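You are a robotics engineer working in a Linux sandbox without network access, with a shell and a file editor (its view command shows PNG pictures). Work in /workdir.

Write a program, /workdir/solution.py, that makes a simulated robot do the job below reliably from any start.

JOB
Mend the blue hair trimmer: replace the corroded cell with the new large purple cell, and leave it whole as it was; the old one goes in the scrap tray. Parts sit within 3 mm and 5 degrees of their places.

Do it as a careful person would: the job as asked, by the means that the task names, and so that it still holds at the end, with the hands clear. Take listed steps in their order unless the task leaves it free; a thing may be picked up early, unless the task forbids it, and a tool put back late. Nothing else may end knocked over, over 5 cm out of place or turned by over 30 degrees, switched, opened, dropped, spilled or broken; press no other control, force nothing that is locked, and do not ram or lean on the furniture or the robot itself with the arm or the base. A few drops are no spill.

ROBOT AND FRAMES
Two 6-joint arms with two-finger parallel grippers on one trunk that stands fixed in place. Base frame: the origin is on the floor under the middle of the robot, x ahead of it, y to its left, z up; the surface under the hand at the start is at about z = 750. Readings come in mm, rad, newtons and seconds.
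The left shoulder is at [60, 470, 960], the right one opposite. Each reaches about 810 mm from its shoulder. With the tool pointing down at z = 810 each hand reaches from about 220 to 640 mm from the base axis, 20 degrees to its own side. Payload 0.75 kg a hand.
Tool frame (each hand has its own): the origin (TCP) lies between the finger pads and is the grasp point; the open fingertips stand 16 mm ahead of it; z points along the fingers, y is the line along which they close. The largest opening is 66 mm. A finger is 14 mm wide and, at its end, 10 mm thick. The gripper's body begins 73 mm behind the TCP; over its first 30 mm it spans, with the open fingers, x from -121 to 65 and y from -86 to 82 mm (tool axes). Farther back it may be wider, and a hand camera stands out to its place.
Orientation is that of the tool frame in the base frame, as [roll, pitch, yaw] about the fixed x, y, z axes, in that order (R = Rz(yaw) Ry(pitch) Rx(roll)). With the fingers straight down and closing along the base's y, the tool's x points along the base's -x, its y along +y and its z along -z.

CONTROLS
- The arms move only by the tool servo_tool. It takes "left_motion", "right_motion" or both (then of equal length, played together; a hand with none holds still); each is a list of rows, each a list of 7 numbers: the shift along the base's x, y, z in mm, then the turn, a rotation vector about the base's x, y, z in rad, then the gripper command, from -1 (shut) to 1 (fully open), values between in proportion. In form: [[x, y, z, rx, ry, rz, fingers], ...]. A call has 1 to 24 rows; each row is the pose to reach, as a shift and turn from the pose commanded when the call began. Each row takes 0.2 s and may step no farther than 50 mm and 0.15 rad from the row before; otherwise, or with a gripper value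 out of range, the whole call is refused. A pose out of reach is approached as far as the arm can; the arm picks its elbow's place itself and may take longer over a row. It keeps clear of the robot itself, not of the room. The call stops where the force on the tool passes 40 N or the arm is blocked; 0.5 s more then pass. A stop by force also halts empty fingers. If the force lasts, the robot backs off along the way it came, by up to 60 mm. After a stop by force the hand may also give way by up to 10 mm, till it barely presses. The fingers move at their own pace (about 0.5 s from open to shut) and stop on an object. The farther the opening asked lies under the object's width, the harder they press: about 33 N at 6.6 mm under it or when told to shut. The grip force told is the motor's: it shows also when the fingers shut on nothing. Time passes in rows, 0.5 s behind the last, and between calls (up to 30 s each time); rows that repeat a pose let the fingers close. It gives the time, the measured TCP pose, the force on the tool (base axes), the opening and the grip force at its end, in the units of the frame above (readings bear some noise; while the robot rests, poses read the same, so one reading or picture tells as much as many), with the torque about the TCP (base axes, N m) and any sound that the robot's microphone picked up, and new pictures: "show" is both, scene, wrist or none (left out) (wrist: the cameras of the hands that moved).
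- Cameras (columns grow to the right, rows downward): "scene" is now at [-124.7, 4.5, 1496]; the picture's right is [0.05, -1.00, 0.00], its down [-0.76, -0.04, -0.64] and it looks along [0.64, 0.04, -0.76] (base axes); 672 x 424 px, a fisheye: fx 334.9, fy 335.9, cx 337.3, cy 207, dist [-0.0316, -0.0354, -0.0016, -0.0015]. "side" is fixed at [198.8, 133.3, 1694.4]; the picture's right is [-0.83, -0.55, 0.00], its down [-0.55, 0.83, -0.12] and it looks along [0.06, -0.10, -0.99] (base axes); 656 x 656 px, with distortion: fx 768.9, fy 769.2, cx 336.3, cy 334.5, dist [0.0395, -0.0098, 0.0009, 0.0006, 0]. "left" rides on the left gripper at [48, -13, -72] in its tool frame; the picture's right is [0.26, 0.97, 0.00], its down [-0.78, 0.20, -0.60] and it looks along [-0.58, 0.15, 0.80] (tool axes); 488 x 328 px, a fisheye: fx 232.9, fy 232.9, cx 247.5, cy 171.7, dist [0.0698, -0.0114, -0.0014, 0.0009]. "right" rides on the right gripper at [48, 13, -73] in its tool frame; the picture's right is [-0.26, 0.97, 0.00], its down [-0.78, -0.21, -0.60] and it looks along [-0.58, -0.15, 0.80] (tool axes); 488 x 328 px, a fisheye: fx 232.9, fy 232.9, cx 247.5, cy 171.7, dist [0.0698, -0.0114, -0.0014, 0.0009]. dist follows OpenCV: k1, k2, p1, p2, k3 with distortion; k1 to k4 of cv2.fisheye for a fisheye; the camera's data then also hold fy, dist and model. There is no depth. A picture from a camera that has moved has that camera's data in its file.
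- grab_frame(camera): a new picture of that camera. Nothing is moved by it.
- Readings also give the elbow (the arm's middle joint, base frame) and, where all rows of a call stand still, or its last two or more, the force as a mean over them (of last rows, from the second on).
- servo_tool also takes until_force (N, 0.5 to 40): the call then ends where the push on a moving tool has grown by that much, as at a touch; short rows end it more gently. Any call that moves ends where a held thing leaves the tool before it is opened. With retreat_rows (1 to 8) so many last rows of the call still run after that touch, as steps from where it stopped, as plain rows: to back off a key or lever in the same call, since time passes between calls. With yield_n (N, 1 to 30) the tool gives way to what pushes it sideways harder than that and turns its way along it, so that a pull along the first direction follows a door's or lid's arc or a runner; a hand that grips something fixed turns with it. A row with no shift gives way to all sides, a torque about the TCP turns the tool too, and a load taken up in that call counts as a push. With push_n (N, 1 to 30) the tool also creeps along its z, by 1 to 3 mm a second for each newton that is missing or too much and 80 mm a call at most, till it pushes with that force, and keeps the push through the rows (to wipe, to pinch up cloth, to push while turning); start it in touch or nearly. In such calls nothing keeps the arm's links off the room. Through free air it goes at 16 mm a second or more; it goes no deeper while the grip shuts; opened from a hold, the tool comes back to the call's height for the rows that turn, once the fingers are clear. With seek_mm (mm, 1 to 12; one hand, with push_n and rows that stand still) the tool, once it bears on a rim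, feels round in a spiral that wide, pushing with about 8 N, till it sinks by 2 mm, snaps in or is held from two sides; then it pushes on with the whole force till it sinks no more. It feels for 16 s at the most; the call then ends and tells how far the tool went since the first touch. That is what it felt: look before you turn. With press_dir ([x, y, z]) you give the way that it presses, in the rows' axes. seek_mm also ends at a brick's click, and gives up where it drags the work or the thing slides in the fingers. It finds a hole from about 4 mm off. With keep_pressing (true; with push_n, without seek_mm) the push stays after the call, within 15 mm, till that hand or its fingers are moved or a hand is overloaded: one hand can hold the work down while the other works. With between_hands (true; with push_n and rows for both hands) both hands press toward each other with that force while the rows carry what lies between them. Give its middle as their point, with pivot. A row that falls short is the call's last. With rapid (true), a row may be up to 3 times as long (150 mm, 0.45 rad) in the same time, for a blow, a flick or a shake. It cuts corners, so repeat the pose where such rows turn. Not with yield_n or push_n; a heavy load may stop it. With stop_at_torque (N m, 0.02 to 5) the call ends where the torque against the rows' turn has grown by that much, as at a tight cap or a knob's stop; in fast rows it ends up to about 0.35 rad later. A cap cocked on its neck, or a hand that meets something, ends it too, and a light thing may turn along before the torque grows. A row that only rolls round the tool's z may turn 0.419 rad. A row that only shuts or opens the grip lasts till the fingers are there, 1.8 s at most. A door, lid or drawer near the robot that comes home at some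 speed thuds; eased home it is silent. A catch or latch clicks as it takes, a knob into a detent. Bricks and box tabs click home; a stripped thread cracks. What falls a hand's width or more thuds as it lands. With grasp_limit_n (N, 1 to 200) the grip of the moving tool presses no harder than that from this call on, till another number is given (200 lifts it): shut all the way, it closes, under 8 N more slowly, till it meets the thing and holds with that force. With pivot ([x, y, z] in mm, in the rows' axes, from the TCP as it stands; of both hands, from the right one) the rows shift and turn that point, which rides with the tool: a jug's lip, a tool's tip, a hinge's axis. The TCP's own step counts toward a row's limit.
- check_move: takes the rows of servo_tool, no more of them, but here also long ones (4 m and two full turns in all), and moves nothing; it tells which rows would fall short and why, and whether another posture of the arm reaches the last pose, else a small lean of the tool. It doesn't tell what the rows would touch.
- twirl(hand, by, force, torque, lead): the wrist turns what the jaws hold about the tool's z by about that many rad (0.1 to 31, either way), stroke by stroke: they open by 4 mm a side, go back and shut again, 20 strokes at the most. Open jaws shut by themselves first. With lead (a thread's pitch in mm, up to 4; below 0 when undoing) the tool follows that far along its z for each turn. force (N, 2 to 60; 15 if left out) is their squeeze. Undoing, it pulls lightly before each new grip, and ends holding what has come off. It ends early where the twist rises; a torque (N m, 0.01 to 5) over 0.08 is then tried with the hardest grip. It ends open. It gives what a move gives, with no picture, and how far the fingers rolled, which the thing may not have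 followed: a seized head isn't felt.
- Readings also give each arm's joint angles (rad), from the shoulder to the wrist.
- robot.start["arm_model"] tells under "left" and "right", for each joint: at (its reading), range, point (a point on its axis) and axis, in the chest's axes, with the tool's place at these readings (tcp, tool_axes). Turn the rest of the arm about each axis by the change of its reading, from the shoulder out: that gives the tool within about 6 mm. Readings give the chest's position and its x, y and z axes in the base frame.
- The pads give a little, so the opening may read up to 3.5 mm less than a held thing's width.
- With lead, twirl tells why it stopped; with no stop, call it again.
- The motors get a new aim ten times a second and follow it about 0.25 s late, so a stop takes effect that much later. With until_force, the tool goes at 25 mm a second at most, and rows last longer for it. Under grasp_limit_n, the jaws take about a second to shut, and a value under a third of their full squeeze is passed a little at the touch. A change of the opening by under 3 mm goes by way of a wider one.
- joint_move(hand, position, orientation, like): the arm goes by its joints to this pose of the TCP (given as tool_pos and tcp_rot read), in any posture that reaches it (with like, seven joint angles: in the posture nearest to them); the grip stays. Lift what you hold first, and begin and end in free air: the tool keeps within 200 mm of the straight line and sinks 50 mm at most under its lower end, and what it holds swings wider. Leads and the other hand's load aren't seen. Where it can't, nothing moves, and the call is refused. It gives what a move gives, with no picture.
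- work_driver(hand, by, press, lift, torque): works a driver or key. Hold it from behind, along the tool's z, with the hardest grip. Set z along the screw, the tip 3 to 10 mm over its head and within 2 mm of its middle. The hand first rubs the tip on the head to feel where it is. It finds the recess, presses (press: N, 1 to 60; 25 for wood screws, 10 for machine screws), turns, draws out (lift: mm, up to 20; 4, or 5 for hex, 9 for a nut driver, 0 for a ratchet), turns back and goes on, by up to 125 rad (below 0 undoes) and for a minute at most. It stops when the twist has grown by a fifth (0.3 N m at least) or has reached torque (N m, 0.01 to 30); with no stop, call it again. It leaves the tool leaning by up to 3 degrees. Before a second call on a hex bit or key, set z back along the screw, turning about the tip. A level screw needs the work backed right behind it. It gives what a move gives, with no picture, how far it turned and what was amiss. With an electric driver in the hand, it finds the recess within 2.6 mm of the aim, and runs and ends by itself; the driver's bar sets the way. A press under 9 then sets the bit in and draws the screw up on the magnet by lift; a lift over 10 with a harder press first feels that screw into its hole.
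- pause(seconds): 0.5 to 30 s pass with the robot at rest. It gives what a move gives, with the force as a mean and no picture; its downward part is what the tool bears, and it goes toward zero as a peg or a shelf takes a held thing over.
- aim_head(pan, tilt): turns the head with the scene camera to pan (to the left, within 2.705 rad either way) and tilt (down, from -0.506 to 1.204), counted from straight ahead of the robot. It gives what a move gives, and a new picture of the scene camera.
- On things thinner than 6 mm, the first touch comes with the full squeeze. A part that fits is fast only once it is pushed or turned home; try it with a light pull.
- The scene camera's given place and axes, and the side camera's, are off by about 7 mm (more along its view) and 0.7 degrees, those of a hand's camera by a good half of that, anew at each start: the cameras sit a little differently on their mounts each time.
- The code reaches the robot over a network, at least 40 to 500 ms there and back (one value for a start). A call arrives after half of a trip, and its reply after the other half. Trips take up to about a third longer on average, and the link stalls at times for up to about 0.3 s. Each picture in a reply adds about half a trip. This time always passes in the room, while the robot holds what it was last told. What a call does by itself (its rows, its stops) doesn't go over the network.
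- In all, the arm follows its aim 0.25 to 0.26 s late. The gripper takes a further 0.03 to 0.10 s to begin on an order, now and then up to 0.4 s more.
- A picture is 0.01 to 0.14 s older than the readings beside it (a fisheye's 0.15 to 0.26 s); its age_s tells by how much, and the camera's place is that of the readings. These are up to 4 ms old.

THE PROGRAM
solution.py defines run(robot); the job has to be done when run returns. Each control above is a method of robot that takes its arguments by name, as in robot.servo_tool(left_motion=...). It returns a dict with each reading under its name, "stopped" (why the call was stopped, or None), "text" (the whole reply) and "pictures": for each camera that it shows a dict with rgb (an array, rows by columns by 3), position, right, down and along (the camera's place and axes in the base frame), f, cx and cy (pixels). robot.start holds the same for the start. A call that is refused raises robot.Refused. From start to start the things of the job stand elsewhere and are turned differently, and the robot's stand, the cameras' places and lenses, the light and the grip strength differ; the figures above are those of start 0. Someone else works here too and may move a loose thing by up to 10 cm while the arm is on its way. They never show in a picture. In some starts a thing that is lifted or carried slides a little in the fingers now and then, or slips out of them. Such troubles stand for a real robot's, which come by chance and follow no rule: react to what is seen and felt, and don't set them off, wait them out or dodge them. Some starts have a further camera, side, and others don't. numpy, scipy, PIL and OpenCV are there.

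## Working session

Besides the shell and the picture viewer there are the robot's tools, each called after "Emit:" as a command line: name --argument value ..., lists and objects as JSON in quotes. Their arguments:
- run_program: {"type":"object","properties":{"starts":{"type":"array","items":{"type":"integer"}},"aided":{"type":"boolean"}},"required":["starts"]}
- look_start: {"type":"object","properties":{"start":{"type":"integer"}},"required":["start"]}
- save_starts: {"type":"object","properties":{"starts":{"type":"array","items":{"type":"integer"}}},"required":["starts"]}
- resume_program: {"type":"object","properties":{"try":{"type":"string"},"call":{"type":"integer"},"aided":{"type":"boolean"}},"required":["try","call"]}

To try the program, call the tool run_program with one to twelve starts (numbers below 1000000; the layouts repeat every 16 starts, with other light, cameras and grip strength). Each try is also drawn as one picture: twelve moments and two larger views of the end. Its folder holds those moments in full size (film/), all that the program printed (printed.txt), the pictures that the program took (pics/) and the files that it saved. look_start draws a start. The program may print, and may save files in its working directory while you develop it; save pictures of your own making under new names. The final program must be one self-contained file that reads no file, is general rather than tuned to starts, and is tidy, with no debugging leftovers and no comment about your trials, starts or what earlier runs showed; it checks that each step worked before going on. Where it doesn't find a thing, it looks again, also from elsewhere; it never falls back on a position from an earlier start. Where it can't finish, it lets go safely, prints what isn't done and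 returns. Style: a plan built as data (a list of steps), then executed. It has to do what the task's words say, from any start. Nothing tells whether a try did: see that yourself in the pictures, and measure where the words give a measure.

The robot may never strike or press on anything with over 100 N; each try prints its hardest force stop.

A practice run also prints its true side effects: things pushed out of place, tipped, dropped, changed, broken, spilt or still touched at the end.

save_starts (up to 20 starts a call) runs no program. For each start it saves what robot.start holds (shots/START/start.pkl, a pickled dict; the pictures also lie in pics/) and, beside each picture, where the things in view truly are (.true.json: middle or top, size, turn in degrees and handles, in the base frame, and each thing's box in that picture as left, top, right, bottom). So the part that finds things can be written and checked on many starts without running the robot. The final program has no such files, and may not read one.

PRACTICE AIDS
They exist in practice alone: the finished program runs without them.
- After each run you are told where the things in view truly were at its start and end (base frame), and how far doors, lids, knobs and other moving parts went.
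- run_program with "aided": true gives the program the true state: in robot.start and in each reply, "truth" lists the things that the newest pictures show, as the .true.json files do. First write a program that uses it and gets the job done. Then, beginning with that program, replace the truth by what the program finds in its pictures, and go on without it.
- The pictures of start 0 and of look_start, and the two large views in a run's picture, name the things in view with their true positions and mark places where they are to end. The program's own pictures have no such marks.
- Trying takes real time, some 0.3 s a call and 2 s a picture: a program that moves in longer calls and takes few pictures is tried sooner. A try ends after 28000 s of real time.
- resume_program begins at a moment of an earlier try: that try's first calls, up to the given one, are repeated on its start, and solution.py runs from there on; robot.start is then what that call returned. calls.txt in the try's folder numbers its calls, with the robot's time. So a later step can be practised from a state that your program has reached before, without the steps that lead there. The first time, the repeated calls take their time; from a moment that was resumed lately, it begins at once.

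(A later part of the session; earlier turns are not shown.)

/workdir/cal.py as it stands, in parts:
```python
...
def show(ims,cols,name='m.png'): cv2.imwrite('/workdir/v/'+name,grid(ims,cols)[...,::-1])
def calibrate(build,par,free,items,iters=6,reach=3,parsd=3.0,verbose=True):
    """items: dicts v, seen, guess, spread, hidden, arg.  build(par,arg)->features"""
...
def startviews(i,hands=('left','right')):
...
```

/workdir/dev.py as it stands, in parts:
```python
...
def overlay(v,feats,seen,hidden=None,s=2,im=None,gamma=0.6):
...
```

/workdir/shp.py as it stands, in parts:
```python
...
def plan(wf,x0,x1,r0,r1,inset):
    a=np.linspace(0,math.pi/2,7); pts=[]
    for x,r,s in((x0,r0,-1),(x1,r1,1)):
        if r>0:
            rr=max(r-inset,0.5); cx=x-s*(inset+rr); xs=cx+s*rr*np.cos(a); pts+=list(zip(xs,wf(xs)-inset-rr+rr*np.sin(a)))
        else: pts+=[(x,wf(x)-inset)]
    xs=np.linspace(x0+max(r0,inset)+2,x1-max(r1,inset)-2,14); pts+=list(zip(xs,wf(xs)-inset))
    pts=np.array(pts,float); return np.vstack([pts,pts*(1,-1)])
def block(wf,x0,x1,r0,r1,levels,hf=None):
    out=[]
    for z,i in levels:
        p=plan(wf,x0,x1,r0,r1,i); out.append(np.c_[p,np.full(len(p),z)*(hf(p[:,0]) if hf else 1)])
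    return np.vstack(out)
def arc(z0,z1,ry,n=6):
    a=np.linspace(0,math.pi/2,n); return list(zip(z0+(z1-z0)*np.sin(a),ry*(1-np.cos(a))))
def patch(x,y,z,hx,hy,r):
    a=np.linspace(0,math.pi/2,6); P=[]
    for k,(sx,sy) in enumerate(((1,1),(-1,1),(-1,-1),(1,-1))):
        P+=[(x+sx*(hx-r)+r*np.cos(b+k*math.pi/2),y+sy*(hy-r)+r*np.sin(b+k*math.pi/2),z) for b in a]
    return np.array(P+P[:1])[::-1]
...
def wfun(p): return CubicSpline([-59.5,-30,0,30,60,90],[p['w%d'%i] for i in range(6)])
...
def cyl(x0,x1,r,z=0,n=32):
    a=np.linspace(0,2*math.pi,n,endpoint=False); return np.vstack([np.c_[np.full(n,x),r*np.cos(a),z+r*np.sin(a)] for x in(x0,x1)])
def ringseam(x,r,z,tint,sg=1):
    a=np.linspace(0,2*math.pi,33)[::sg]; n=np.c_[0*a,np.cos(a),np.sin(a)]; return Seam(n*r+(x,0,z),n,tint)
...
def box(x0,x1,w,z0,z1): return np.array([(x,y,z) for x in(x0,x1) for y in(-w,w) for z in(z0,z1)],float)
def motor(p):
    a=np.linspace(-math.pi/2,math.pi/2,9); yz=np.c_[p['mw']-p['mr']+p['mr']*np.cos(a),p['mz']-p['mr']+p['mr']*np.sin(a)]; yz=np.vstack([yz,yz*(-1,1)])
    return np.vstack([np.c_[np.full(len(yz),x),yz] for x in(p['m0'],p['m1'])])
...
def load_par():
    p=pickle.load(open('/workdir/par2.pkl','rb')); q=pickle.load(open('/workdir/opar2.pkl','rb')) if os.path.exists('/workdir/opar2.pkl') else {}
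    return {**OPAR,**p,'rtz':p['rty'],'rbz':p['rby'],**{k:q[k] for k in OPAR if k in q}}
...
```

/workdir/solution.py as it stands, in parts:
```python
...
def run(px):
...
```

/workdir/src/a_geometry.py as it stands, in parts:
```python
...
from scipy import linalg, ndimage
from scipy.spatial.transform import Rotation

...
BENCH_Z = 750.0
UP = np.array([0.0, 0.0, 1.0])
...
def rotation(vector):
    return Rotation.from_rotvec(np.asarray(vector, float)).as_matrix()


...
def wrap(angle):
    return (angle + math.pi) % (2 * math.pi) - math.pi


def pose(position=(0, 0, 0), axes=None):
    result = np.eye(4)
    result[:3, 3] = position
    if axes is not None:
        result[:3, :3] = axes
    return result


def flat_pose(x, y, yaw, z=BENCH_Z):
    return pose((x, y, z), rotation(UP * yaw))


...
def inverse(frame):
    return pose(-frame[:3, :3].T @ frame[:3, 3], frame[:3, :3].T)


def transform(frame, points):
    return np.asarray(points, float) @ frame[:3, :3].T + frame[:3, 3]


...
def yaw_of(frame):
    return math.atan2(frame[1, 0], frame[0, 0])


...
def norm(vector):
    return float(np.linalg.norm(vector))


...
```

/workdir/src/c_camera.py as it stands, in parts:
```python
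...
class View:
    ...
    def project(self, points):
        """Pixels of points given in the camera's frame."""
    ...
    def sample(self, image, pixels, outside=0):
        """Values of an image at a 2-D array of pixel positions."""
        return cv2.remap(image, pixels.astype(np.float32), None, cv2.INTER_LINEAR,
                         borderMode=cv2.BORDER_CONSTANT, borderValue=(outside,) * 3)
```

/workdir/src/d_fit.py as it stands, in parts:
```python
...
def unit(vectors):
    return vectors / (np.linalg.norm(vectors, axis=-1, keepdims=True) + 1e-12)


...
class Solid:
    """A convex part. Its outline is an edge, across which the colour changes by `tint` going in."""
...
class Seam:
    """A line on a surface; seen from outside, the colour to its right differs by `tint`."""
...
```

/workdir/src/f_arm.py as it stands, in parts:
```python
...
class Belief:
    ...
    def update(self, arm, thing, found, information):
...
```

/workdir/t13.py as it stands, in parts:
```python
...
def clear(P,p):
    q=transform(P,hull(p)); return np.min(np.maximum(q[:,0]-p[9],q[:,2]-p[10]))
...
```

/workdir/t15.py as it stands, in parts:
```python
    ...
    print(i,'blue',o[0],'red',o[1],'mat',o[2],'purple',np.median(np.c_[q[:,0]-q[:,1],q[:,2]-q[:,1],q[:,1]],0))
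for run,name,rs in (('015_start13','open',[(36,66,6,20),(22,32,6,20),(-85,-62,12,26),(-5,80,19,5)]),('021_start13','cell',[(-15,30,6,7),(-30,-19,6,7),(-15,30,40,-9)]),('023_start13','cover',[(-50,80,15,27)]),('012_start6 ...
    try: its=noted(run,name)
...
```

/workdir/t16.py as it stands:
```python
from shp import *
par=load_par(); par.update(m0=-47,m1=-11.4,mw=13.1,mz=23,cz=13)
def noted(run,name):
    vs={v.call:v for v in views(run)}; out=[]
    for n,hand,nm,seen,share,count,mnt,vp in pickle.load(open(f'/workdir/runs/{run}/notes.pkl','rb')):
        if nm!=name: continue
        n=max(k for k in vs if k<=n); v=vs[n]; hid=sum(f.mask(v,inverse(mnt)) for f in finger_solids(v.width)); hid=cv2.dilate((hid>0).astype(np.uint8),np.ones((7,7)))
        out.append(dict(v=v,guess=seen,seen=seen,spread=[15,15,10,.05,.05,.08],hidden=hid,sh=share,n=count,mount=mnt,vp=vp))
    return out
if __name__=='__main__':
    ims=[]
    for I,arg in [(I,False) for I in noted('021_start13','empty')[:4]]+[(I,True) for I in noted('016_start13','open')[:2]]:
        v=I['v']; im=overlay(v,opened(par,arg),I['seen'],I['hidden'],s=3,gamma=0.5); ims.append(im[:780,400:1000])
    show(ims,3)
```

View /workdir/v/m.png

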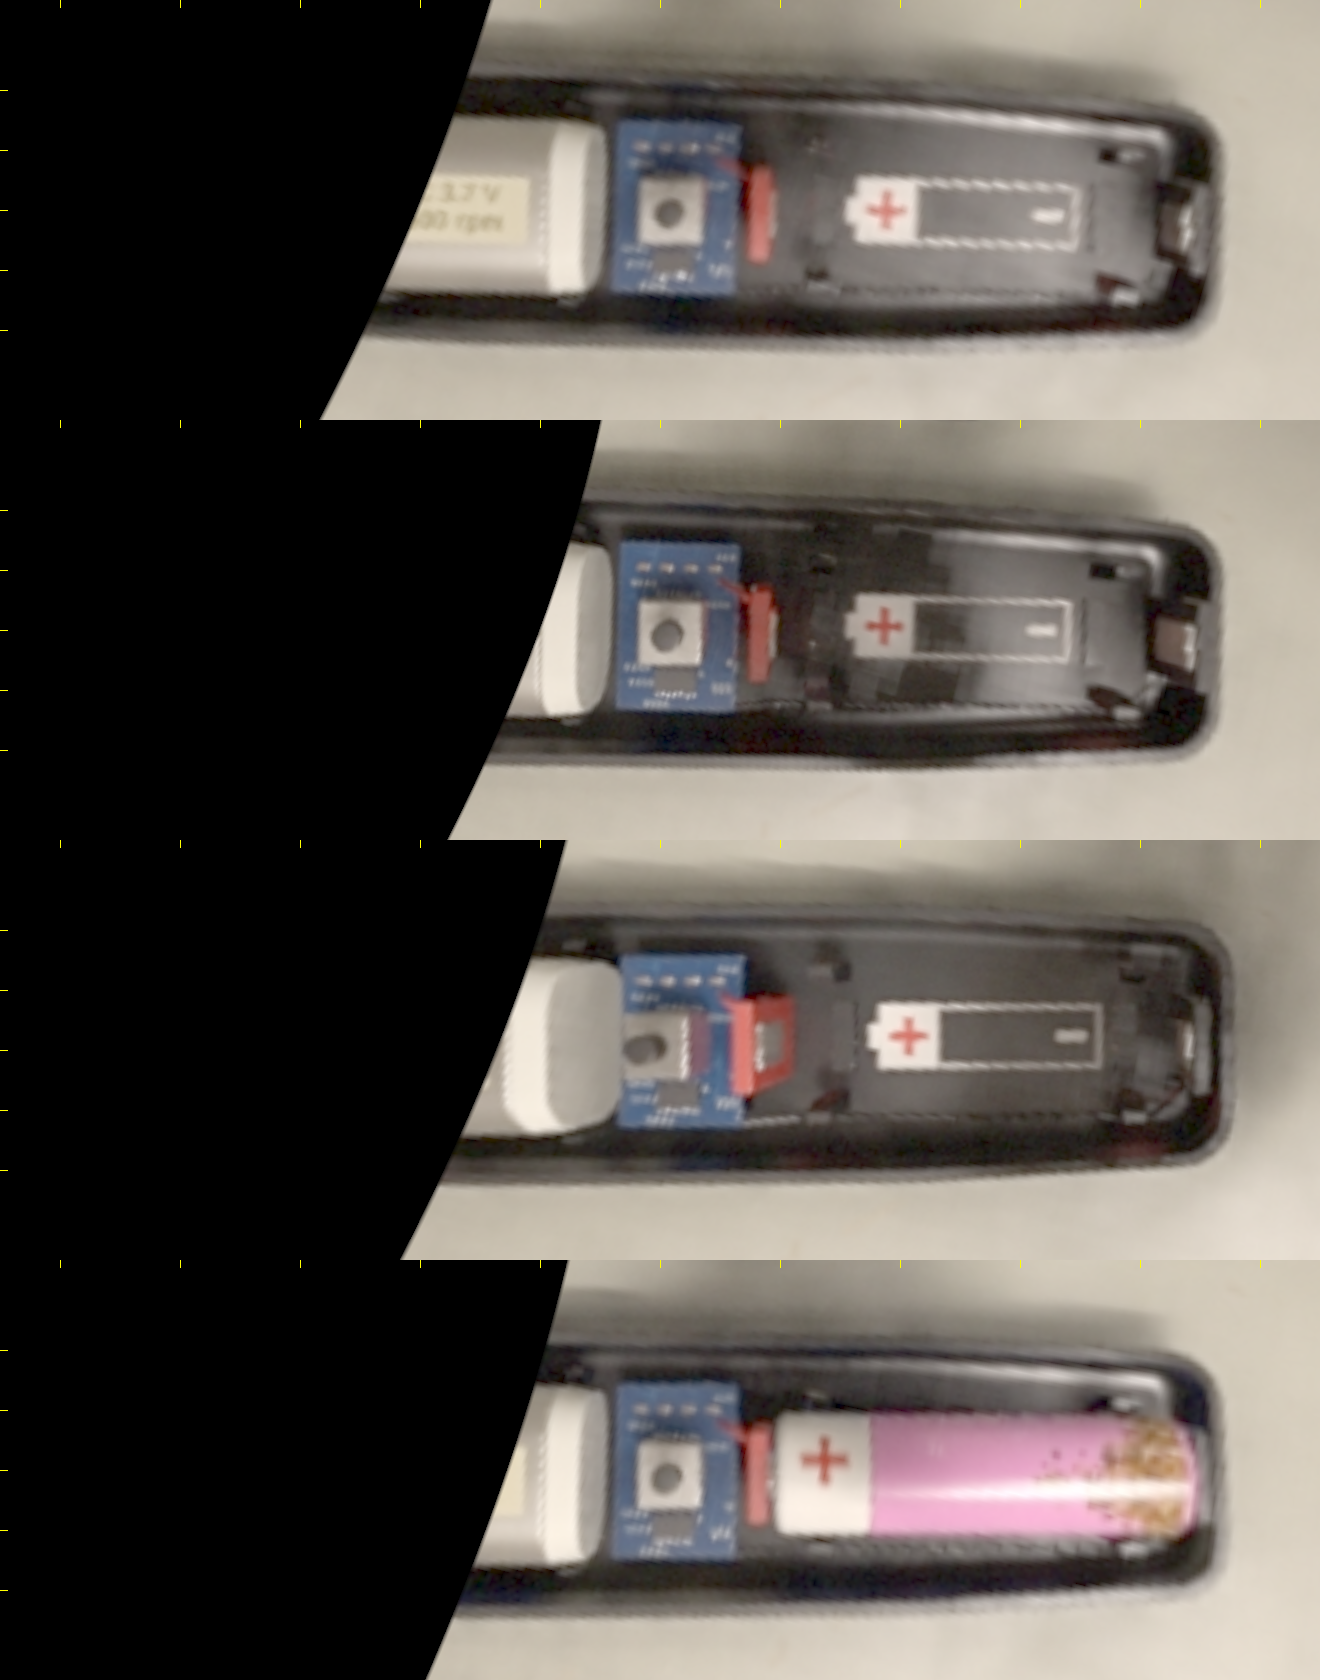

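```bash
cd /workdir && cat > t18.py <<'E'
from t16 import *
BR=(1/3,)*3
def rect(x0,x1,w,z,tint,behind=()): return Seam(patch((x0+x1)/2,0,z,(x1-x0)/2,w,0.5),UP,tint,behind)
def opened2(p,arg):
    wf0=wfun(p); wf=lambda x:wf0(x)+p['dw']; top=arc(26-4,26,4); bot=arc(5,0,5)
    body=block(wf,p['xs'],p['xt']+p['dt'],0,p['rp'],bot+[(p['rim'],0)])
    wn=lambda x:np.interp(x,[-88,-59.5],[p['wn0'],p['wn1']])
    nose=block(wn,p['xn'],p['ns'],p['rn'],0,top+bot)
    M=Solid(motor(p),BR); B=Solid(body,DARKER); N=Solid(nose); C=Solid(cyl(p['cx0'],p['cx1'],p['crr'],p['cz']),(0.6,0,0.3))
    RP=Solid(box(p['r0'],p['r1'],p['rw'],8,p['rz']),(1.0,-0.5,-0.5)); inner=[C] if arg else []
    PB=rect(p['p0'],p['p1'],p['pw'],p['pz'],(-0.5,0,1.0),[M,RP]+inner)
    SW=rect(p['s0'],p['s1'],p['sw'],p['sz'],(0.6,0.3,0),[M,RP])
    B.behind=[Solid(nose+(1.5,0,0)),M]+inner; N.behind=[Solid(body+(-1.5,0,0)),M]; M.behind=[N]; RP.behind=[M]+inner
    pl=plan(wf,p['xs'],p['xt']+p['dt'],0,p['rp'],p['band']); h=pl[:len(pl)//2]; h=h[np.lexsort((-h[:,1],h[:,0]))]
    RI=Seam(np.c_[np.vstack([h,h[::-1]*(1,-1)]),np.full(2*len(h),p['rim'])],UP,DARKER,[M,N]+inner)
    out=[B,N,M,RP,PB,SW,RI]
    if arg: out+=[C,ringseam(p['cxb'],p['crr'],p['cz'],(0.5,-1.5,0.5),-1)]
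    else: out+=[rect(p['l0'],p['l1'],p['lw'],p['lz'],BR,[RP,M]),rect(p['l1'],p['l2'],p['lw2'],p['lz'],DARKER,[RP,M])]
    return out
par=load_par(); par.update(s0=-3.3,s1=7,sw=5.3,sz=13,band=2,l0=33.5,l1=44,l2=71,lw=6,lw2=5,lz=3,cz=13)
if __name__=='__main__':
    its=[{**I,'arg':False} for I in noted('021_start13','empty')]+[{**I,'arg':True} for r,n in(('016_start13','open'),('019_start13','open'),('020_start13','open'),('022_start13','loaded'),('023_start13','loaded')) for I in noted(r,n) if I['sh']>0.7]
    print(len(its))
    for I in its: I['spread']=[10,10,10,.1,.1,.1]
    free='dw dt m0 m1 mw mz mr r0 r1 rw rz p0 p1 pw pz s0 s1 sw sz band l0 l1 l2 lw lw2 lz cx0 cx1 cxb crr'.split()
    par=calibrate(opened2,par,free,its,iters=4,reach=4,parsd=1.5)
    par=calibrate(opened2,par,free,its,iters=4,reach=2.5,parsd=1.5)
    pickle.dump(par,open('opar3.pkl','wb'))
    ims=[]
    for I in its:
        r=fit(I['v'],opened2(par,I['arg']),I['seen'],[10,10,10,.1,.1,.1],I['hidden'],(3,2.5)); f=I['vp']@r.seen
        print(I['v'].run[:3],I['v'].call,'%.2f %d'%(r.share,r.count),f[:3,3],np.degrees(Rotation.from_matrix(f[:3,:3]).as_euler('xyz')))
    for I in (its[0],its[2],its[8],its[10],its[12],its[-1]): ims.append(overlay(I['v'],opened2(par,I['arg']),I['seen'],I['hidden'],s=2,gamma=0.5)[:,200:800])
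    show(ims,3)
E
time python t18.py
```

```text
18
0 rms 0.549  wsum 0.531 step 1.23
3 rms 0.450  wsum 0.636 step 0.16
dw=0.11(0.11) dt=0.65(0.44) m0=-47.32(0.39) m1=-10.90(0.19) mw=14.28(0.09) mz=22.17(0.36) mr=10.75(0.30) r0=14.64(0.17) r1=18.17(0.17) rw=7.23(0.11) rz=17.39(0.26) p0=-7.90(0.16) p1=12.55(0.16) pw=14.29(0.08) pz=7.97(0.16) s0=-2.74(0.17) s1=7.24(0.16) sw=5.07(0.05) sz=15.08(0.19) band=1.92(0.03) l0=33.50(0.23) l1=44.17(0.24) l2=71.51(0.36) lw=5.85(0.07) lw2=4.59(0.06) lz=1.86(0.14) cx0=19.80(0.18) cx1=84.57(0.42) cxb=34.04(0.22) crr=9.53(0.05)
0 rms 0.321  wsum 0.552 step 0.17
3 rms 0.290  wsum 0.595 step 0.11
dw=0.26(0.09) dt=0.49(0.32) m0=-47.68(0.38) m1=-10.87(0.16) mw=14.36(0.08) mz=22.07(0.40) mr=10.60(0.33) r0=14.62(0.13) r1=18.14(0.13) rw=7.12(0.12) rz=17.32(0.32) p0=-7.94(0.15) p1=12.52(0.12) pw=14.31(0.07) pz=7.72(0.18) s0=-2.73(0.12) s1=7.26(0.12) sw=5.01(0.05) sz=15.24(0.19) band=2.02(0.03) l0=33.40(0.18) l1=44.13(0.18) l2=71.50(0.23) lw=5.83(0.08) lw2=4.48(0.06) lz=1.54(0.14) cx0=19.78(0.14) cx1=84.71(0.32) cxb=34.10(0.17) crr=9.54(0.05)
021 15 0.88 306 [387.4 -21.  750.2] [ -0.5   1.  -84.9]
021 17 0.93 392 [387.5 -20.2 752.1] [ -0.7   0.9 -86.3]
021 19 0.74 262 [387.1 -16.9 751.2] [ 12.    2.7 -85.7]
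021 21 0.61 199 [389.2 -25.9 748.7] [  5.3  -1.1 -85.7]
021 23 0.67 238 [390.2 -21.5 749.4] [ -2.3  -1.3 -85.5]
021 25 0.87 359 [385.1 -19.7 753.6] [  1.3   2.4 -83.1]
021 27 0.88 311 [386.7 -19.6 750.1] [  1.9  -1.4 -84.6]
021 29 0.87 292 [387.2 -20.2 748. ] [ -0.5   0.  -84.5]
021 43 0.79 239 [387.3 -21.7 752.1] [ -0.7  -0.2 -85.3]
021 45 0.82 257 [387.5 -20.3 749.1] [ -1.    2.4 -84.9]
016 41 0.85 303 [386.4 -19.3 749.6] [  9.7  -0.3 -86. ]
016 44 0.78 289 [386.  -19.1 751. ] [  4.9   1.3 -86.3]
016 50 0.80 320 [387.8 -18.3 750.3] [  2.7   1.  -86.4]
019 2 0.79 291 [386.7 -19.7 749.4] [  4.8   1.5 -85.4]
020 3 0.90 319 [388.2 -20.4 750.2] [ -1.7   0.3 -85.2]
022 6 0.92 341 [389.  -17.2 748.6] [ -1.4   3.3 -85. ]
023 6 0.90 331 [390.6 -16.6 748.1] [ -1.8   3.1 -88. ]
023 23 0.88 177 [395.4 -19.7 749.4] [  2.1   0.3 -86.6]
real	0m19.088s
user	0m19.023s
sys	0m0.233s
```

View /workdir/v/m.png

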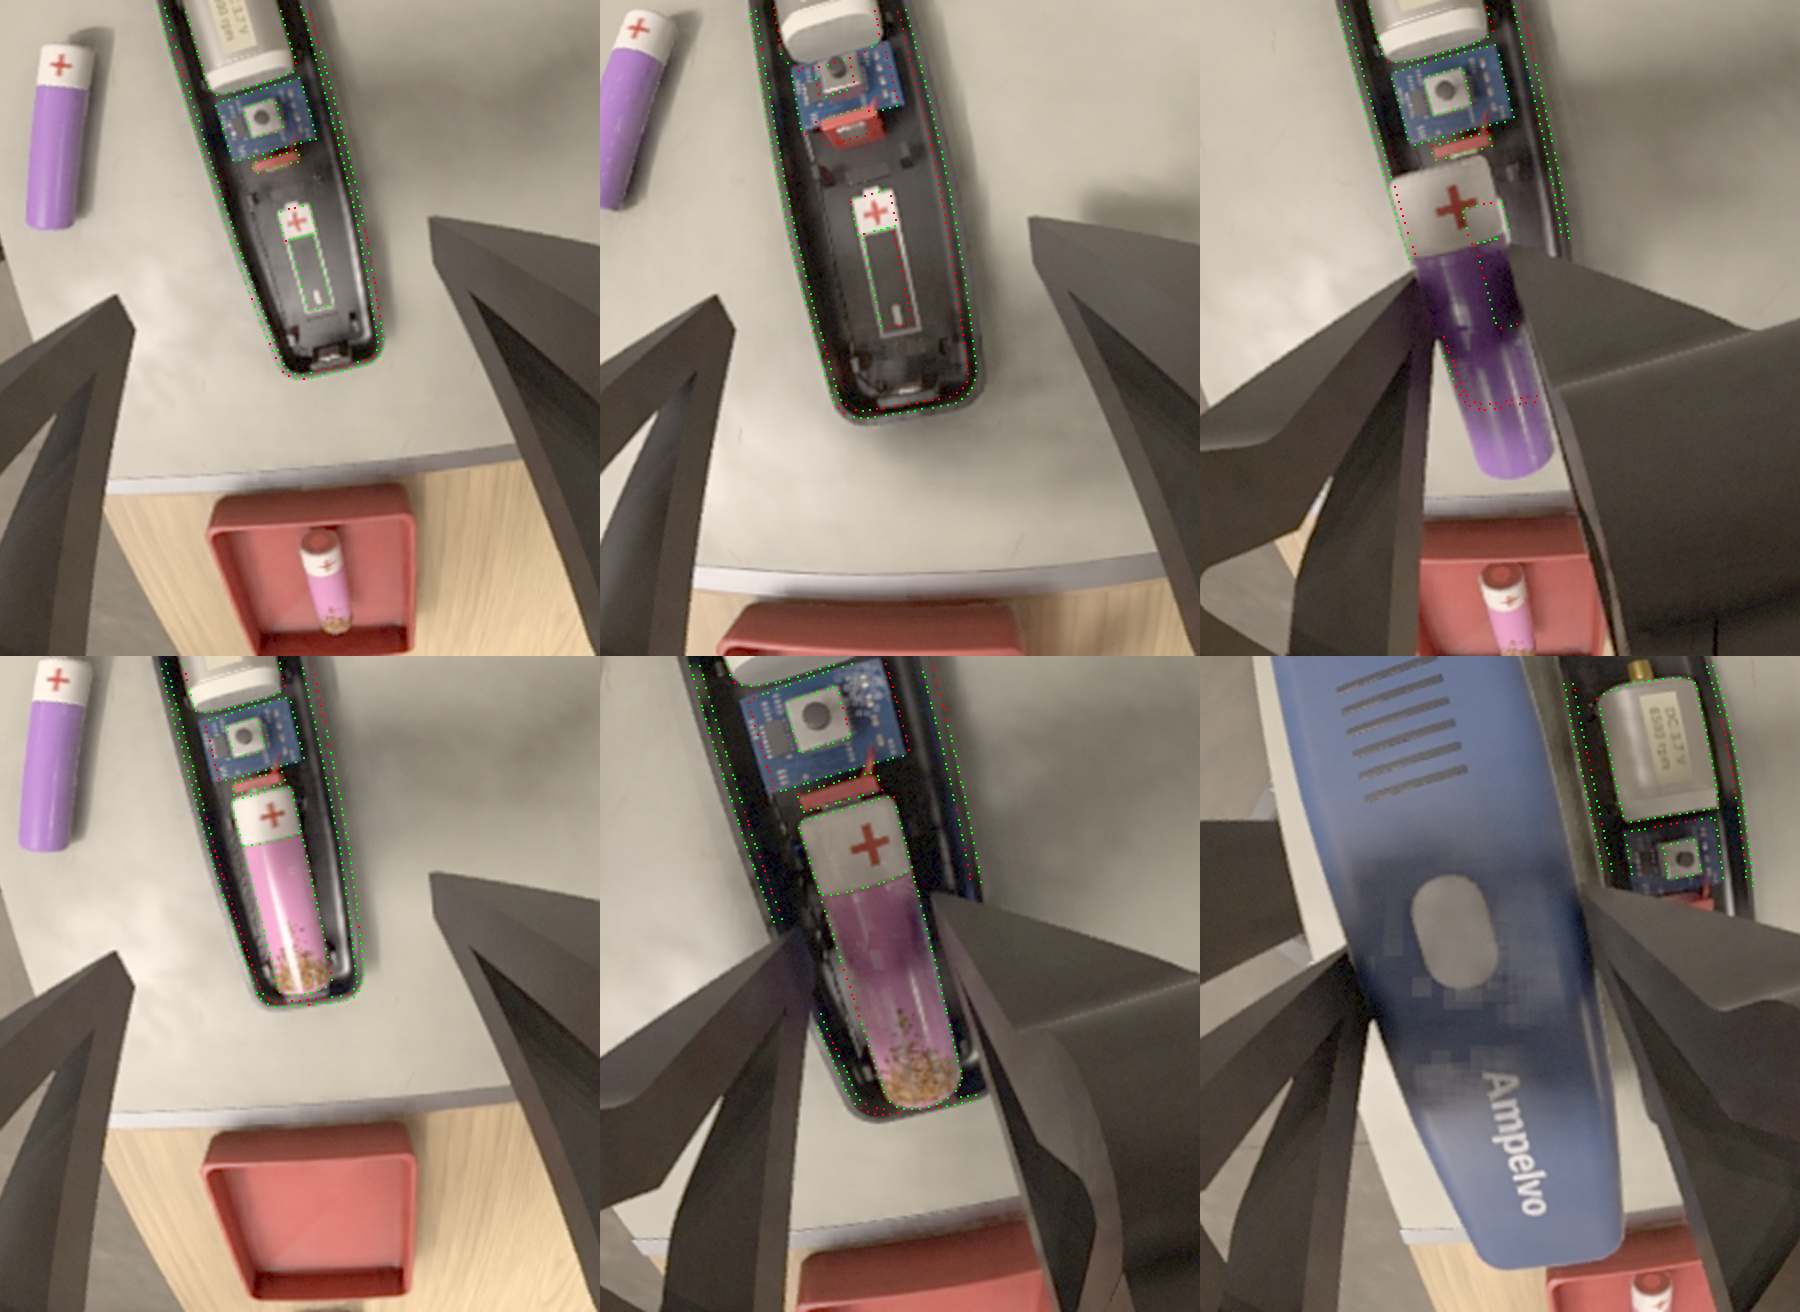

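```bash
cd /workdir && cat > t19.py <<'E'
from shp import *
import glob
seen=set()
for r in sorted(glob.glob('runs/0[12]*')):
    try: st,log=pickle.load(open(r+'/log.pkl','rb'))
    except Exception: continue
    for f,k,rep in log:
        ks=tuple(sorted(x for x in rep if not x.startswith(('left_','right_'))))
        if ('heard' in rep['text'] or rep.get('stopped')) :
            t=[x for x in rep['text'].split('\n') if not x.startswith(('left_','right_','t:','chest','head'))]
            key=(ks,str(t)[:40])
            if key not in seen: seen.add(key); print(r,f,ks,rep.get('heard'),rep.get('stopped'),t)
st,log=pickle.load(open('runs/023_start13/log.pkl','rb')); print(list(log[0][2].keys())); print([ (f,list(r.keys())) for f,k,r in log if f=='grab_frame'][:1])
E
python t19.py | cut -c1-420; cat runs/016_start13/solution.py | head -70; cat runs/021_start13/solution.py
```

```text
runs/014_start13 servo_tool ('chest axes', 'chest position', 'head pan, tilt', 'heard', 'pictures', "right joints allow a turn about the tool's z of", 'stopped', 't', 'text', 'truth') pop None ["right joints allow a turn about the tool's z of: [1.047, -4.887]", 'heard: pop']
runs/015_start13 servo_tool ('chest axes', 'chest position', 'head pan, tilt', 'heard', "left joints allow a turn about the tool's z of", 'pictures', 'stopped', 't', 'text', 'truth') pop None ["left joints allow a turn about the tool's z of: [4.712, -1.222]", 'heard: pop']
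runs/018_start13 servo_tool ('chest axes', 'chest position', 'head pan, tilt', 'pictures', "right joints allow a turn about the tool's z of", 'stopped', 'stopped in row 2 (right hand)', 't', 'text', 'truth') None stopped in row 2 (right hand): the held thing left the tool; the commanded pose is now the measured one ["right joints allow a turn about the tool's z of: [0.873, -5.061]", 'stopped in row 2 (right hand): th
['stopped', 'text', 't', 'left_tool_pos', 'left_tcp_rot', 'left_force', 'left_wrist_torque', 'left_width', 'left_grasp_force', 'left_joint angles', 'left_elbow', 'right_tool_pos', 'right_tcp_rot', 'right_force', 'right_wrist_torque', 'right_width', 'right_grasp_force', 'right_joint angles', 'right_elbow', "right joints allow a turn about the tool's z of", 'chest position', 'chest axes', 'head pan, tilt', 'truth', 'pi
[('grab_frame', ['stopped', 'text', 'taken', 'truth', 'pictures'])]
import sys; sys.path.insert(0,'/workdir')
from shp import *
par=load_par(); par.update(m0=-47,m1=-11.4,mw=13.1,mz=23,cz=13,cx=52.5,c0=-31.6,c1=32.5,cb=-17.4,cr=8.9)
@harness
def run(px):
    rig=Rig(px); L,R=rig.left,rig.right
    T=Thing(rig.belief,'trimmer',closed2(par)); T.put(truth_pose(px,'large trimmer shell'),5)
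    C=Thing(rig.belief,'cover',coverf(par))
    park={'left':tool_pose((280,380,950),-0.4),'right':tool_pose((280,-380,950),0.4)}
    for a in (L,R): a.jump(park[a.hand])
    GN=tool_pose((-78,0,22),math.pi,0.5); GC=tool_pose((-22,0,30.5),0,0.5)
    L.swing(shifted(T.pose@GN,UP*90)); L.locate(T); L.line(shifted(T.pose@GN,UP*30)); L.locate(T)
    L.line(T.pose@GN); L.locate(T); L.settle(T.pose@GN); tell(L,'settled',T.pose@GN); L.grip(0); tell(L,'grip',T.pose@GN); T.put(T.pose,2)
    R.swing(shifted(T.pose@pose((40,0,0))@GC,UP*80)); R.locate(T); R.line(shifted(T.pose@GC,UP*25)); R.locate(T)
    R.line(T.pose@GC); tell(R,'down',T.pose@GC); R.locate(T); R.settle(T.pose@GC); tell(R,'settled',T.pose@GC); R.grip(0); tell(R,'grip',T.pose@GC)
    L.push(-UP*8); tell(L,'press',T.pose@GN)
    for dz in (5,10,16,24): R.line(T.pose@pose((dz*0.15,0,dz))@GC); tell(R,'pull',T.pose@GC); tell(L,'',T.pose@GN)
    R.line(shifted(T.pose@pose((10,0,0))@GC,UP*50))
    held=R.measure_held(C,inverse(GC)); print(difference(inverse(GC),held))
    goal=flat_pose(380,-400,np.radians(-80),750-9.7)
    R.swing(shifted(goal@inverse(held),UP*50)); held=R.measure_held(C,held); print(difference(inverse(GC),held))
    R.line(shifted(goal@inverse(held),UP*8))
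    for dz in (4,1,-2): R.line(shifted(goal@inverse(held),UP*dz)); tell(R,'lower %d'%dz,goal@inverse(held))
    R.grip(66); C.put(goal,4); R.locate(C); R.line(shifted(R.pose,UP*50)); R.locate(C)
    T.name='open'; T.features=opened(par); T.put(T.pose,2)
    GO=tool_pose((52,0,24),0,0.2)
    R.swing(shifted(T.pose@GO,UP*60)); R.locate(T); R.grip(27); R.line(shifted(T.pose@GO,UP*22)); R.locate(T); R.settle(shifted(T.pose@GO,UP*22))
    checkpoint('a',rig,T=T,C=C)
    R.line(T.pose@GO,step=8); tell(R,'down',T.pose@GO); R.locate(T); R.settle(T.pose@GO); tell(R,'settled',T.pose@GO); R.grip(0); tell(R,'grip',T.pose@GO)
    for dz in (4,8,12,16,22,30,45): R.line(T.pose@pose((0,0,dz))@GO); tell(R,'pull',T.pose@GO); tell(L,'',T.pose@GN)
    R.look()
    checkpoint('b',rig,T=T,C=C)
import sys; sys.path.insert(0,'/workdir')
from shp import *
par=load_par(); par.update(m0=-47,m1=-11.4,mw=13.1,mz=23,cz=13,cx=52.5,c0=-31.6,c1=32.5,cb=-17.4,cr=8.9)
TIP=(3.7,0,16.4)
def tipped(p,hd,lean):
    G=tool_pose((0,0,0),hd,lean); return shifted(G,np.array(p,float)-transform(G,TIP))
def survey(a,T,poses):
    for hd,ln,p in poses:
        P=T.pose@tool_pose(p,hd,ln)
        if a.margin(P)>0.03: a.swing(P); a.locate(T)
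@harness
def run(px):
    rig,S=restore(px,'/workdir/runs/020_start13/ck_b.pkl'); L,R=rig.left,rig.right; T,C=S['T'],S['C']
    L.push(UP*15); tell(L); L.send([L.read_pose]*2); tell(L); L.grip(66); L.line(shifted(L.pose,UP*70)); L.swing(tool_pose((280,380,950),-0.4))
    R.line(tipped((380,-225,800),-1.57,0.25)); R.line(tipped((380,-225,762),-1.57,0.25)); tell(R); R.line(tipped((380,-225,757),-1.57,0.25)); tell(R); R.grip(35); R.look(); R.line(shifted(R.pose,UP*70)); R.grip(66); R.look()
    T.name='empty'; T.features=opened(par,False); T.put(T.pose,3)
    survey(R,T,[(0,0.25,(50,0,90)),(0,0.25,(50,0,45)),(0,0.6,(70,0,45)),(0,-0.3,(60,0,45)),(0.8,-0.3,(60,0,45)),(1.57,-0.3,(60,0,45)),(1.57,0.1,(60,0,45)),(-0.6,-0.2,(60,0,45)),(0,0.25,(50,0,90))])
    N=Thing(rig.belief,'cell',cell(par),0.01); N.put(shifted(truth_pose(px,'large purple cell'),UP*9),5)
    G=tipped((-9.5,0,-4),0,0.25)
    R.swing(shifted(N.pose@G,UP*60)); R.locate(N); R.grip(36); R.line(shifted(N.pose@G,UP*22)); R.locate(N); R.line(N.pose@G,step=8); R.locate(N); R.settle(N.pose@G); tell(R,'at cell',N.pose@G); R.grip(0); tell(R,'grip',N.pose@G)
    R.line(shifted(R.pose,UP*45)); held=R.measure_held(N,inverse(G)); print(difference(inverse(G),held))
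    SEAT=pose((52.3,0,13))
    P=lambda dz: shifted(T.pose@SEAT@inverse(held),UP*dz)
    R.swing(P(40)); R.locate(T); R.line(P(20)); R.locate(T); R.settle(P(18))
    checkpoint('a',rig,T=T,C=C,N=N,held=held)
    for dz in (14,10,7,4,1,-2,-5,-8,-12):
        R.line(P(dz),step=4); tell(R,'ins %d '%dz+str((inverse(T.pose@SEAT)@R.pose@held)[:3,3]),P(0))
        if R.force[2]>18: break
    R.look()
    checkpoint('b',rig,T=T,C=C,N=N,held=held)
```

```bash
cd /workdir && git add src dev.py >/dev/null 2>&1; git commit -qm "dev state" ; cat > src/e_shapes.py <<'E'


# ---------------------------------------------------------------- shapes (mm)
# The trimmer's frame lies on the bench under its middle, x toward the tail; the cover shares it.
# A cell's frame is at its middle, with the white plus end toward -x.

DARKER = (-0.33, -0.33, -0.33)
BRIGHTER = (0.33, 0.33, 0.33)
LESS_RED = (-0.7, -0.3, 0.0)
MORE_RED = (0.7, 0.3, 0.0)
BODY_HALF_WIDTH = CubicSpline((-59.5, -30, 0, 30, 60, 90), (21.2, 22.57, 22.36, 22.25, 21.1, 19.2))
RIM_Z = 11.5
CELL_SEAT = pose((52.3, 0, 13))
FINGERTIP = (3.7, 0, 16.4)

# edges: what is fitted to a picture; hull: points round the thing; rest_z: its frame's height on the
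# bench; body and mark: (colour, from x, to x, half width, height) of the patches that it is sought by;
# roll_doubt: how poorly (rad) a fit tells the turn about its long axis.
Shape = namedtuple("Shape", "edges hull rest_z body mark roll_doubt")


def body_outline(inset):
    corner, radius = np.linspace(math.pi / 2, 0, 7), 8 - inset
    x = np.r_[np.linspace(-59.5, 83.5, 14), 85.5 + radius * np.cos(corner)]
    return np.c_[x, BODY_HALF_WIDTH(x) - 8 + radius * np.r_[np.ones(14), np.sin(corner)]]


def nose_outline(inset):
    corner, radius = np.linspace(0, math.pi / 2, 7), 8.2 - inset
    x = np.r_[-82.3 - radius * np.cos(corner), -59.5]
    return np.c_[x, np.interp(x, (-88, -59.5), (19.3, 21.7)) - 8.2 + radius * np.r_[np.sin(corner), 1]]


def rounded(side_z, face_z):
    """(height, inset) pairs of a rounded edge between a side and the top or bottom face."""
    return [(side_z + (face_z - side_z) * math.sin(angle), abs(face_z - side_z) * (1 - math.cos(angle)))
            for angle in np.linspace(0, math.pi / 2, 6)]


def housing(outline, levels):
    half = np.array([(x, y, z) for z, inset in levels for x, y in outline(inset)])
    return np.vstack([half, half * (1, -1, 1)])


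def patch(first, last, half_width, z, radius=0.5):
    """A closed clockwise line round a level rectangle with rounded corners."""
    angles = np.linspace(0, math.pi / 2, 6)
    x, y = (last - first) / 2 - radius * (1 - np.sin(angles)), half_width - radius * (1 - np.cos(angles))
    x, y = np.r_[x, x[::-1], -x, -x[::-1], x[0]], np.r_[y, -y[::-1], -y, y[::-1], y[0]]
    return np.c_[x + (first + last) / 2, y, np.full(len(x), z)]


def cylinder(first, last, radius, z=0.0, flat=0.0):
    angles = np.linspace(0, 2 * math.pi, 33)
    y = radius * np.cos(angles) + flat * np.sign(np.cos(angles))
    return np.vstack([np.c_[np.full(33, x), y, z + radius * np.sin(angles)] for x in (first, last)])


def ring(x, radius, z, tint):
    points = cylinder(x, x, radius, z)[:33][::-1]
    return Seam(points, points - (x, 0, z), tint)


NOSE = housing(nose_outline, rounded(5, 0) + rounded(22.3, 26))
BUTTON = Seam(patch(-7.6, 12.8, 6.6, 29.2, 6.3), UP, MORE_RED)


def closed_trimmer():
    body = housing(body_outline, rounded(5, 0) + rounded(23, 27))
    edges = [Solid(body, LESS_RED, [Solid(NOSE + (1.5, 0, 0))]),
             Solid(NOSE, None, [Solid(body - (1.5, 0, 0))]),
             Seam([(-59.5, -17.5, 27), (-59.5, 17.5, 27)], UP, LESS_RED), BUTTON]
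    x = np.linspace(-58, 84, 15)
    for side in (1, -1):
        line = np.c_[x, side * BODY_HALF_WIDTH(x), np.full(15, RIM_Z)]
        edges.append(Seam(line[::side], (0, side, 0), (-0.3, 0, 1.0)))
    return Shape(edges, np.vstack([body, NOSE]), BENCH_Z,
                 ("blue", -59, 93, 20, 23), ("grey", -88, -63, 17, 23), 0.02)


def loose_cover():
    body = housing(body_outline, [(RIM_Z, 0)] + rounded(23, 27))
    return Shape([Solid(body, LESS_RED), BUTTON], body, BENCH_Z - 9.7,
                 ("blue", -59, 93, 20, 23), ("white", -6, 11, 5, 23), 0.03)


def open_trimmer(loaded):
    body = housing(body_outline, rounded(5, 0) + [(RIM_Z, -0.2)])
    nose = Solid(NOSE, None, [Solid(body - (1.5, 0, 0))])
    motor = Solid(cylinder(-47.5, -10.9, 10.6, 11.5, 3.8), BRIGHTER, [nose])
    cell = [Solid(cylinder(19.8, 84.7, 9.5, 13), (0.6, 0, 0.3))] if loaded else []
    contact = Solid(np.vstack([patch(14.6, 18.1, 7.1, z) for z in (8, 17.3)]), (1.0, -0.5, -0.5), [motor] + cell)
    side = np.c_[body_outline(1.8), np.full(21, RIM_Z)]
    edges = [nose, motor, contact,
             Solid(body, DARKER, [Solid(NOSE + (1.5, 0, 0)), motor] + cell),
             Seam(np.vstack([side, side[::-1] * (1, -1, 1)]), UP, DARKER, [motor, nose] + cell),
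             Seam(patch(-7.9, 12.5, 14.3, 7.7), UP, (-0.5, 0, 1.0), [motor, contact] + cell),
             Seam(patch(-2.7, 7.3, 5, 15.2), UP, (0.6, 0.3, 0), [motor, contact])]
    if loaded:
        edges += cell + [ring(34.1, 9.5, 13, (0.5, -1.5, 0.5))]
    else:
        edges += [Seam(patch(33.4, 44.1, 5.8, 1.5), UP, BRIGHTER, [motor, contact]),
                  Seam(patch(44.1, 71.5, 4.5, 1.5), UP, DARKER, [motor, contact])]
    return Shape(edges, np.vstack([body, NOSE]), BENCH_Z,
                 ("grey", -88, 92, 20, 12), ("blue", -8, 12, 13, 12), 0.05)


def loose_cell(colour):
    sleeve = Solid(cylinder(-17.4, 32.5, 8.9), (0.7, -1.5, 0.8), [Solid(cylinder(-31.6, -16.4, 8.9))])
    cap = Solid(cylinder(-31.6, -17.4, 8.9), None, [Solid(cylinder(-18.4, 32.5, 8.9))])
    return Shape([sleeve, cap, ring(-17.4, 8.9, 0, (0, -1, 0))], cylinder(-32.5, 32.5, 9), BENCH_Z + 9,
                 (colour, -17, 32, 7.5, 2), ("white", -31, -19, 7, 2), 3.0)


def scrap_tray():
    walls = np.vstack([patch(-58, 58, 46, z, 8) for z in (0, 24)])
    return Shape([Solid(walls, (0.7, -1.0, -0.2))], walls, BENCH_Z, ("red", -56, 56, 44, 15), None, 0.05)


CLOSED, LOADED, EMPTY = closed_trimmer(), open_trimmer(True), open_trimmer(False)


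def finger_edges(width):
    """The fingertips' outline as the hand's camera sees it, in the tool frame."""
    edges = []
    for side in (1, -1):
        line = np.array([(14.8, 16.3, -15), (8.9, 0.5, 17), (-1.5, 0.5, 15.8), (-19.9, 5.6, -35)])
        line = ((line + (0, width / 2, 0)) * (1, side, 1))[::-side]
        for start, end in zip(line, line[1:]):
            trim = 1.2 * unit(end - start)
            edges.append(Seam([start + trim, end - trim], (0.5, 0, -0.85), DARKER))
    return edges


def finger_solids(width):
    tip = np.array([(14.8, 16.3, -15), (8.9, 0.5, 17), (-1.5, 0.5, 15.8), (-19.9, 5.6, -35),
                    (-30, 8, -62), (20, 6, -35), (24, 40, -45), (20, 40, -70)])
    return [Solid((tip + (0, width / 2, 0)) * (1, side, 1)) for side in (1, -1)]
E
sed -i 's/^from scipy.spatial.transform import Rotation/from scipy.interpolate import CubicSpline\nfrom scipy.spatial.transform import Rotation/' src/a_geometry.py
cat > src/e_top.py <<'E'


# ---------------------------------------------------------------- searching the bench from above

MAP_STEP = 2.5
MAP_CORNER = np.array([170.0, -650.0])
MAP_POINTS = MAP_CORNER + MAP_STEP * np.moveaxis(np.mgrid[:220, :520], 0, -1)


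def top_view(view, z):
    """Log colours of the level plane at a height, on the map's grid, and where the picture shows it."""
    pixels = view.project(transform(inverse(view.pose), np.dstack([MAP_POINTS, np.full(MAP_POINTS.shape[:2], z)])))
    return np.log(view.sample(view.rgb, pixels) + 8), view.sample(np.float32(view.hidden == 0), pixels) > 0.99


def likeness(colour, logs, shown):
    """How much (0 to 1) each point of a top view has the named colour."""
    red, blue = logs[..., 0] - logs[..., 1], logs[..., 2] - logs[..., 1]
    magenta = np.clip(np.minimum(red, blue) / 0.2, 0, 1)
    bluish = np.clip((blue - red + 0.2) / 0.3, 0, 1)
    measures = {
        "blue": lambda: (blue - red + 0.15) / 0.4 - magenta,
        "grey": lambda: np.maximum((blue - red + 0.22) / 0.18, magenta),
        "purple": lambda: magenta * bluish,
        "pink": lambda: magenta * (1.2 - bluish),
        "red": lambda: np.minimum((red - 0.45) / 0.25, (blue + 0.7 * red) / 0.2 - 0.5) - magenta,
        "white": lambda: (logs.min(2) - cv2.blur(logs.min(2), (15, 15))) / 0.3,
    }
    return np.float32(np.clip(measures[colour](), 0, 1) * shown)


def covered(points, first, last, half_width):
    """Which points, given in a thing's frame, lie on a rectangle along its x."""
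    return (points[..., 0] >= first) & (points[..., 0] <= last) & (np.abs(points[..., 1]) <= half_width)


def sightings(view, shape, count=3):
    """Poses on the bench at which a picture shows a shape's colours, the likeliest first."""
    colour, first, last, half_width, height = shape.body
    logs, shown = top_view(view, shape.rest_z + height)
    body = likeness(colour, logs, shown)
    mark = likeness(shape.mark[0], logs, shown) if shape.mark else None
    size = int(math.hypot(last + 15, half_width + 15) / MAP_STEP)
    offsets = MAP_STEP * np.moveaxis(np.mgrid[-size:size + 1, -size:size + 1], 0, -1)
    best, yaws = np.zeros_like(body), np.zeros_like(body)
    for yaw in np.radians(range(-180, 180, 6)):
        points = offsets @ rotation(UP * yaw)[:2, :2]
        inner = covered(points, first, last, half_width)
        around = (covered(points, first - 14, last + 14, half_width + 14)
                  & ~covered(points, first - 4, last + 4, half_width + 4))
        score = cv2.filter2D(body, -1, np.float32(inner / inner.sum() - around / around.sum()))
        if shape.mark:
            spot = covered(points, *shape.mark[1:4])
            score *= 0.8 + 0.2 * cv2.filter2D(mark, -1, np.float32(spot / spot.sum()))
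        yaws[score > best] = yaw
        best = np.maximum(best, score)
    found = []
    while len(found) < count and best.max() > 0.2:
        index = np.unravel_index(best.argmax(), best.shape)
        found.append(flat_pose(*MAP_POINTS[index], yaws[index], shape.rest_z))
        SCORES.append(float(best.max()))
        best[np.linalg.norm(MAP_POINTS - MAP_POINTS[index], axis=2) < 45] = 0
    return found
SCORES = []


def bare_bench(view):
    """The map's points that show bare bench: large, bright, even areas and the joints between them."""
    logs, shown = top_view(view, BENCH_Z + 4)
    logs = cv2.GaussianBlur(logs, (0, 0), 0.8)
    slope = np.hypot(*np.gradient(logs, axis=(0, 1))).max(2)
    warm = logs[..., 2] - logs[..., 0] < 0.05
    even = shown & warm & (slope < 0.035) & (logs[..., 1] > np.percentile(logs[shown, 1], 80) - 0.8)
    labels, _ = ndimage.label(ndimage.binary_opening(even, iterations=2))
    sizes = np.bincount(labels.ravel())[1:] * MAP_STEP ** 2
    areas = [labels == label + 1 for label in np.argsort(-sizes)[:3] if sizes[label] > 16000]
    bare = np.zeros(shown.shape, bool)
    gaps = np.sort([ndimage.distance_transform_edt(~area) for area in areas] + [bare + 99.0] * 2, axis=0)
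    bare = (gaps[0] <= 2) | (gaps[0] + gaps[1] <= 11)
    labels, _ = ndimage.label(~bare)
    return bare | (np.bincount(labels.ravel())[labels] < 12)
E
cat > t20.py <<'E'
from dev import *
from data import views,grid
from cal import startviews,show
import json
def mapim(v,bare,extra=()):
    logs,shown=top_view(v,754); im=np.exp(logs)-8; im[~bare]=im[~bare]*0.5+(90,0,90)
    im=np.ascontiguousarray(np.clip(im,0,255).astype(np.uint8))
    for f,c in extra:
        p=(f[:2,3]-MAP_CORNER)/MAP_STEP; q=p+f[:2,0]*12
        cv2.line(im,(int(p[1]),int(p[0])),(int(q[1]),int(q[0])),c,1); cv2.circle(im,(int(p[1]),int(p[0])),2,c,-1)
    return im[::-1,::-1]
if __name__=='__main__':
    ims=[]
    SH={'large trimmer shell':CLOSED,'large purple cell':loose_cell('purple'),'scrap tray':scrap_tray()}
    for i in range(16):
        v=startviews(i,('scene',))[0]; v.hidden=np.zeros(v.rgb.shape[:2],np.uint8)
        tr={t['name']:t for t in json.load(open(f'shots/{i}/pics/000_scene.true.json'))['things'] if 'centre' in t}
        s='%2d'%i; ex=[]
        for n,sh in SH.items():
            SCORES.clear(); F=sightings(v,sh); t=tr.get(n)
            if F and t: s+='  | %s d=%4.0f %4.0f yaw %4.0f sc %-16s'%(n[6:10],*(F[0][:2,3]-t['centre'][:2]),np.degrees(wrap(yaw_of(F[0])-np.radians(t['yaw']))),' '.join('%.2f'%x for x in SCORES))
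            else: s+='  | %s none %s'%(n,bool(t))
            ex+=[(f,(0,255,0)) for f in F[:1]]
        print(s); ims.append(mapim(v,bare_bench(v),ex))
    show(ims[:15],3)
E
time python t20.py
```

```text
 0  | trim d= 302  190 yaw  148 sc 0.77 0.68 0.67    | purp d=  14   -1 yaw    3 sc 0.95 0.24         | tray d=  14   -2 yaw -179 sc 0.91 0.37 0.35  
 1  | trim d= -12    2 yaw   -0 sc 0.65 0.46 0.39    | purp d=  -4    2 yaw    3 sc 0.94 0.23         | tray d=  -8    5 yaw   -0 sc 0.96 0.39 0.37  
 2  | trim d=   6   11 yaw   -2 sc 0.71 0.56 0.45    | purp d=   5   12 yaw    1 sc 0.68              | tray d=   0   12 yaw   -0 sc 0.97 0.39 0.37  
 3  | trim d=   2   -8 yaw    3 sc 0.78 0.57 0.41    | purp d=   8   -8 yaw    3 sc 0.84              | tray d=   8   -5 yaw   -0 sc 0.98 0.40 0.39  
 4  | trim d=  -6   16 yaw   -4 sc 0.74 0.56 0.51    | purp d=  -6   15 yaw    2 sc 0.98 0.23         | tray d=  -5   15 yaw   -0 sc 0.99 0.40 0.39  
 5  | trim d= -26    0 yaw   -2 sc 0.77 0.57 0.51    | purp d= -23   -4 yaw    0 sc 0.86 0.20         | tray d= -21    5 yaw -176 sc 0.95 0.36 0.36  
 6  | trim d= -11   -2 yaw   -3 sc 0.74 0.50 0.44    | purp d=  -8   -3 yaw   -3 sc 0.93 0.23         | tray d= -10    0 yaw   -0 sc 0.99 0.40 0.39  
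 7  | trim d=  -2    3 yaw    1 sc 0.85 0.59 0.48    | purp d=   4    4 yaw    1 sc 0.92 0.21         | tray d=   0    2 yaw -180 sc 0.95 0.39 0.37  
 8  | trim d=  -3   -1 yaw   -3 sc 0.73 0.57 0.49    | purp d=   3    2 yaw    0 sc 0.65              | tray d=   0    0 yaw   -0 sc 0.98 0.39 0.38  
 9  | trim d=  -2    6 yaw   -0 sc 0.89 0.68 0.52    | purp d=  -0    5 yaw    1 sc 0.96 0.22         | tray d=  -2    8 yaw   -0 sc 0.97 0.39 0.37  
10  | trim d=  -6   -1 yaw   -3 sc 0.80 0.56 0.47    | purp d=  -3   -1 yaw   -2 sc 0.97 0.21         | tray d=  -5    0 yaw   -0 sc 0.97 0.40 0.38  
11  | trim d=   0    2 yaw    1 sc 0.81 0.59 0.44    | purp d=   2    4 yaw   -4 sc 0.92              | tray d=   2    2 yaw -180 sc 0.93 0.37 0.37  
12  | trim d= -10   18 yaw   -2 sc 0.80 0.57 0.46    | purp d=  -8   16 yaw    4 sc 0.94 0.25         | tray d=  -8   20 yaw   -0 sc 0.97 0.38 0.38  
13  | trim d=  -6   -0 yaw   -0 sc 0.67 0.48 0.44    | purp d=  -2    3 yaw   -3 sc 0.96 0.26         | tray d=   0    0 yaw   -0 sc 0.94 0.38 0.37  
14  | trim d= -14   -2 yaw    1 sc 0.74 0.55 0.52    | purp d= -12    0 yaw    7 sc 0.91              | tray d= -10    2 yaw   -0 sc 0.98 0.39 0.38  
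15  | trim d=   8   -2 yaw    2 sc 0.80 0.64 0.63    | purp d=  12   -0 yaw    1 sc 0.93 0.24         | tray d=  10    0 yaw  179 sc 0.96 0.47 0.45  bash: git: command not found

real	1m21.099s
user	1m13.528s
sys	0m0.511s
```

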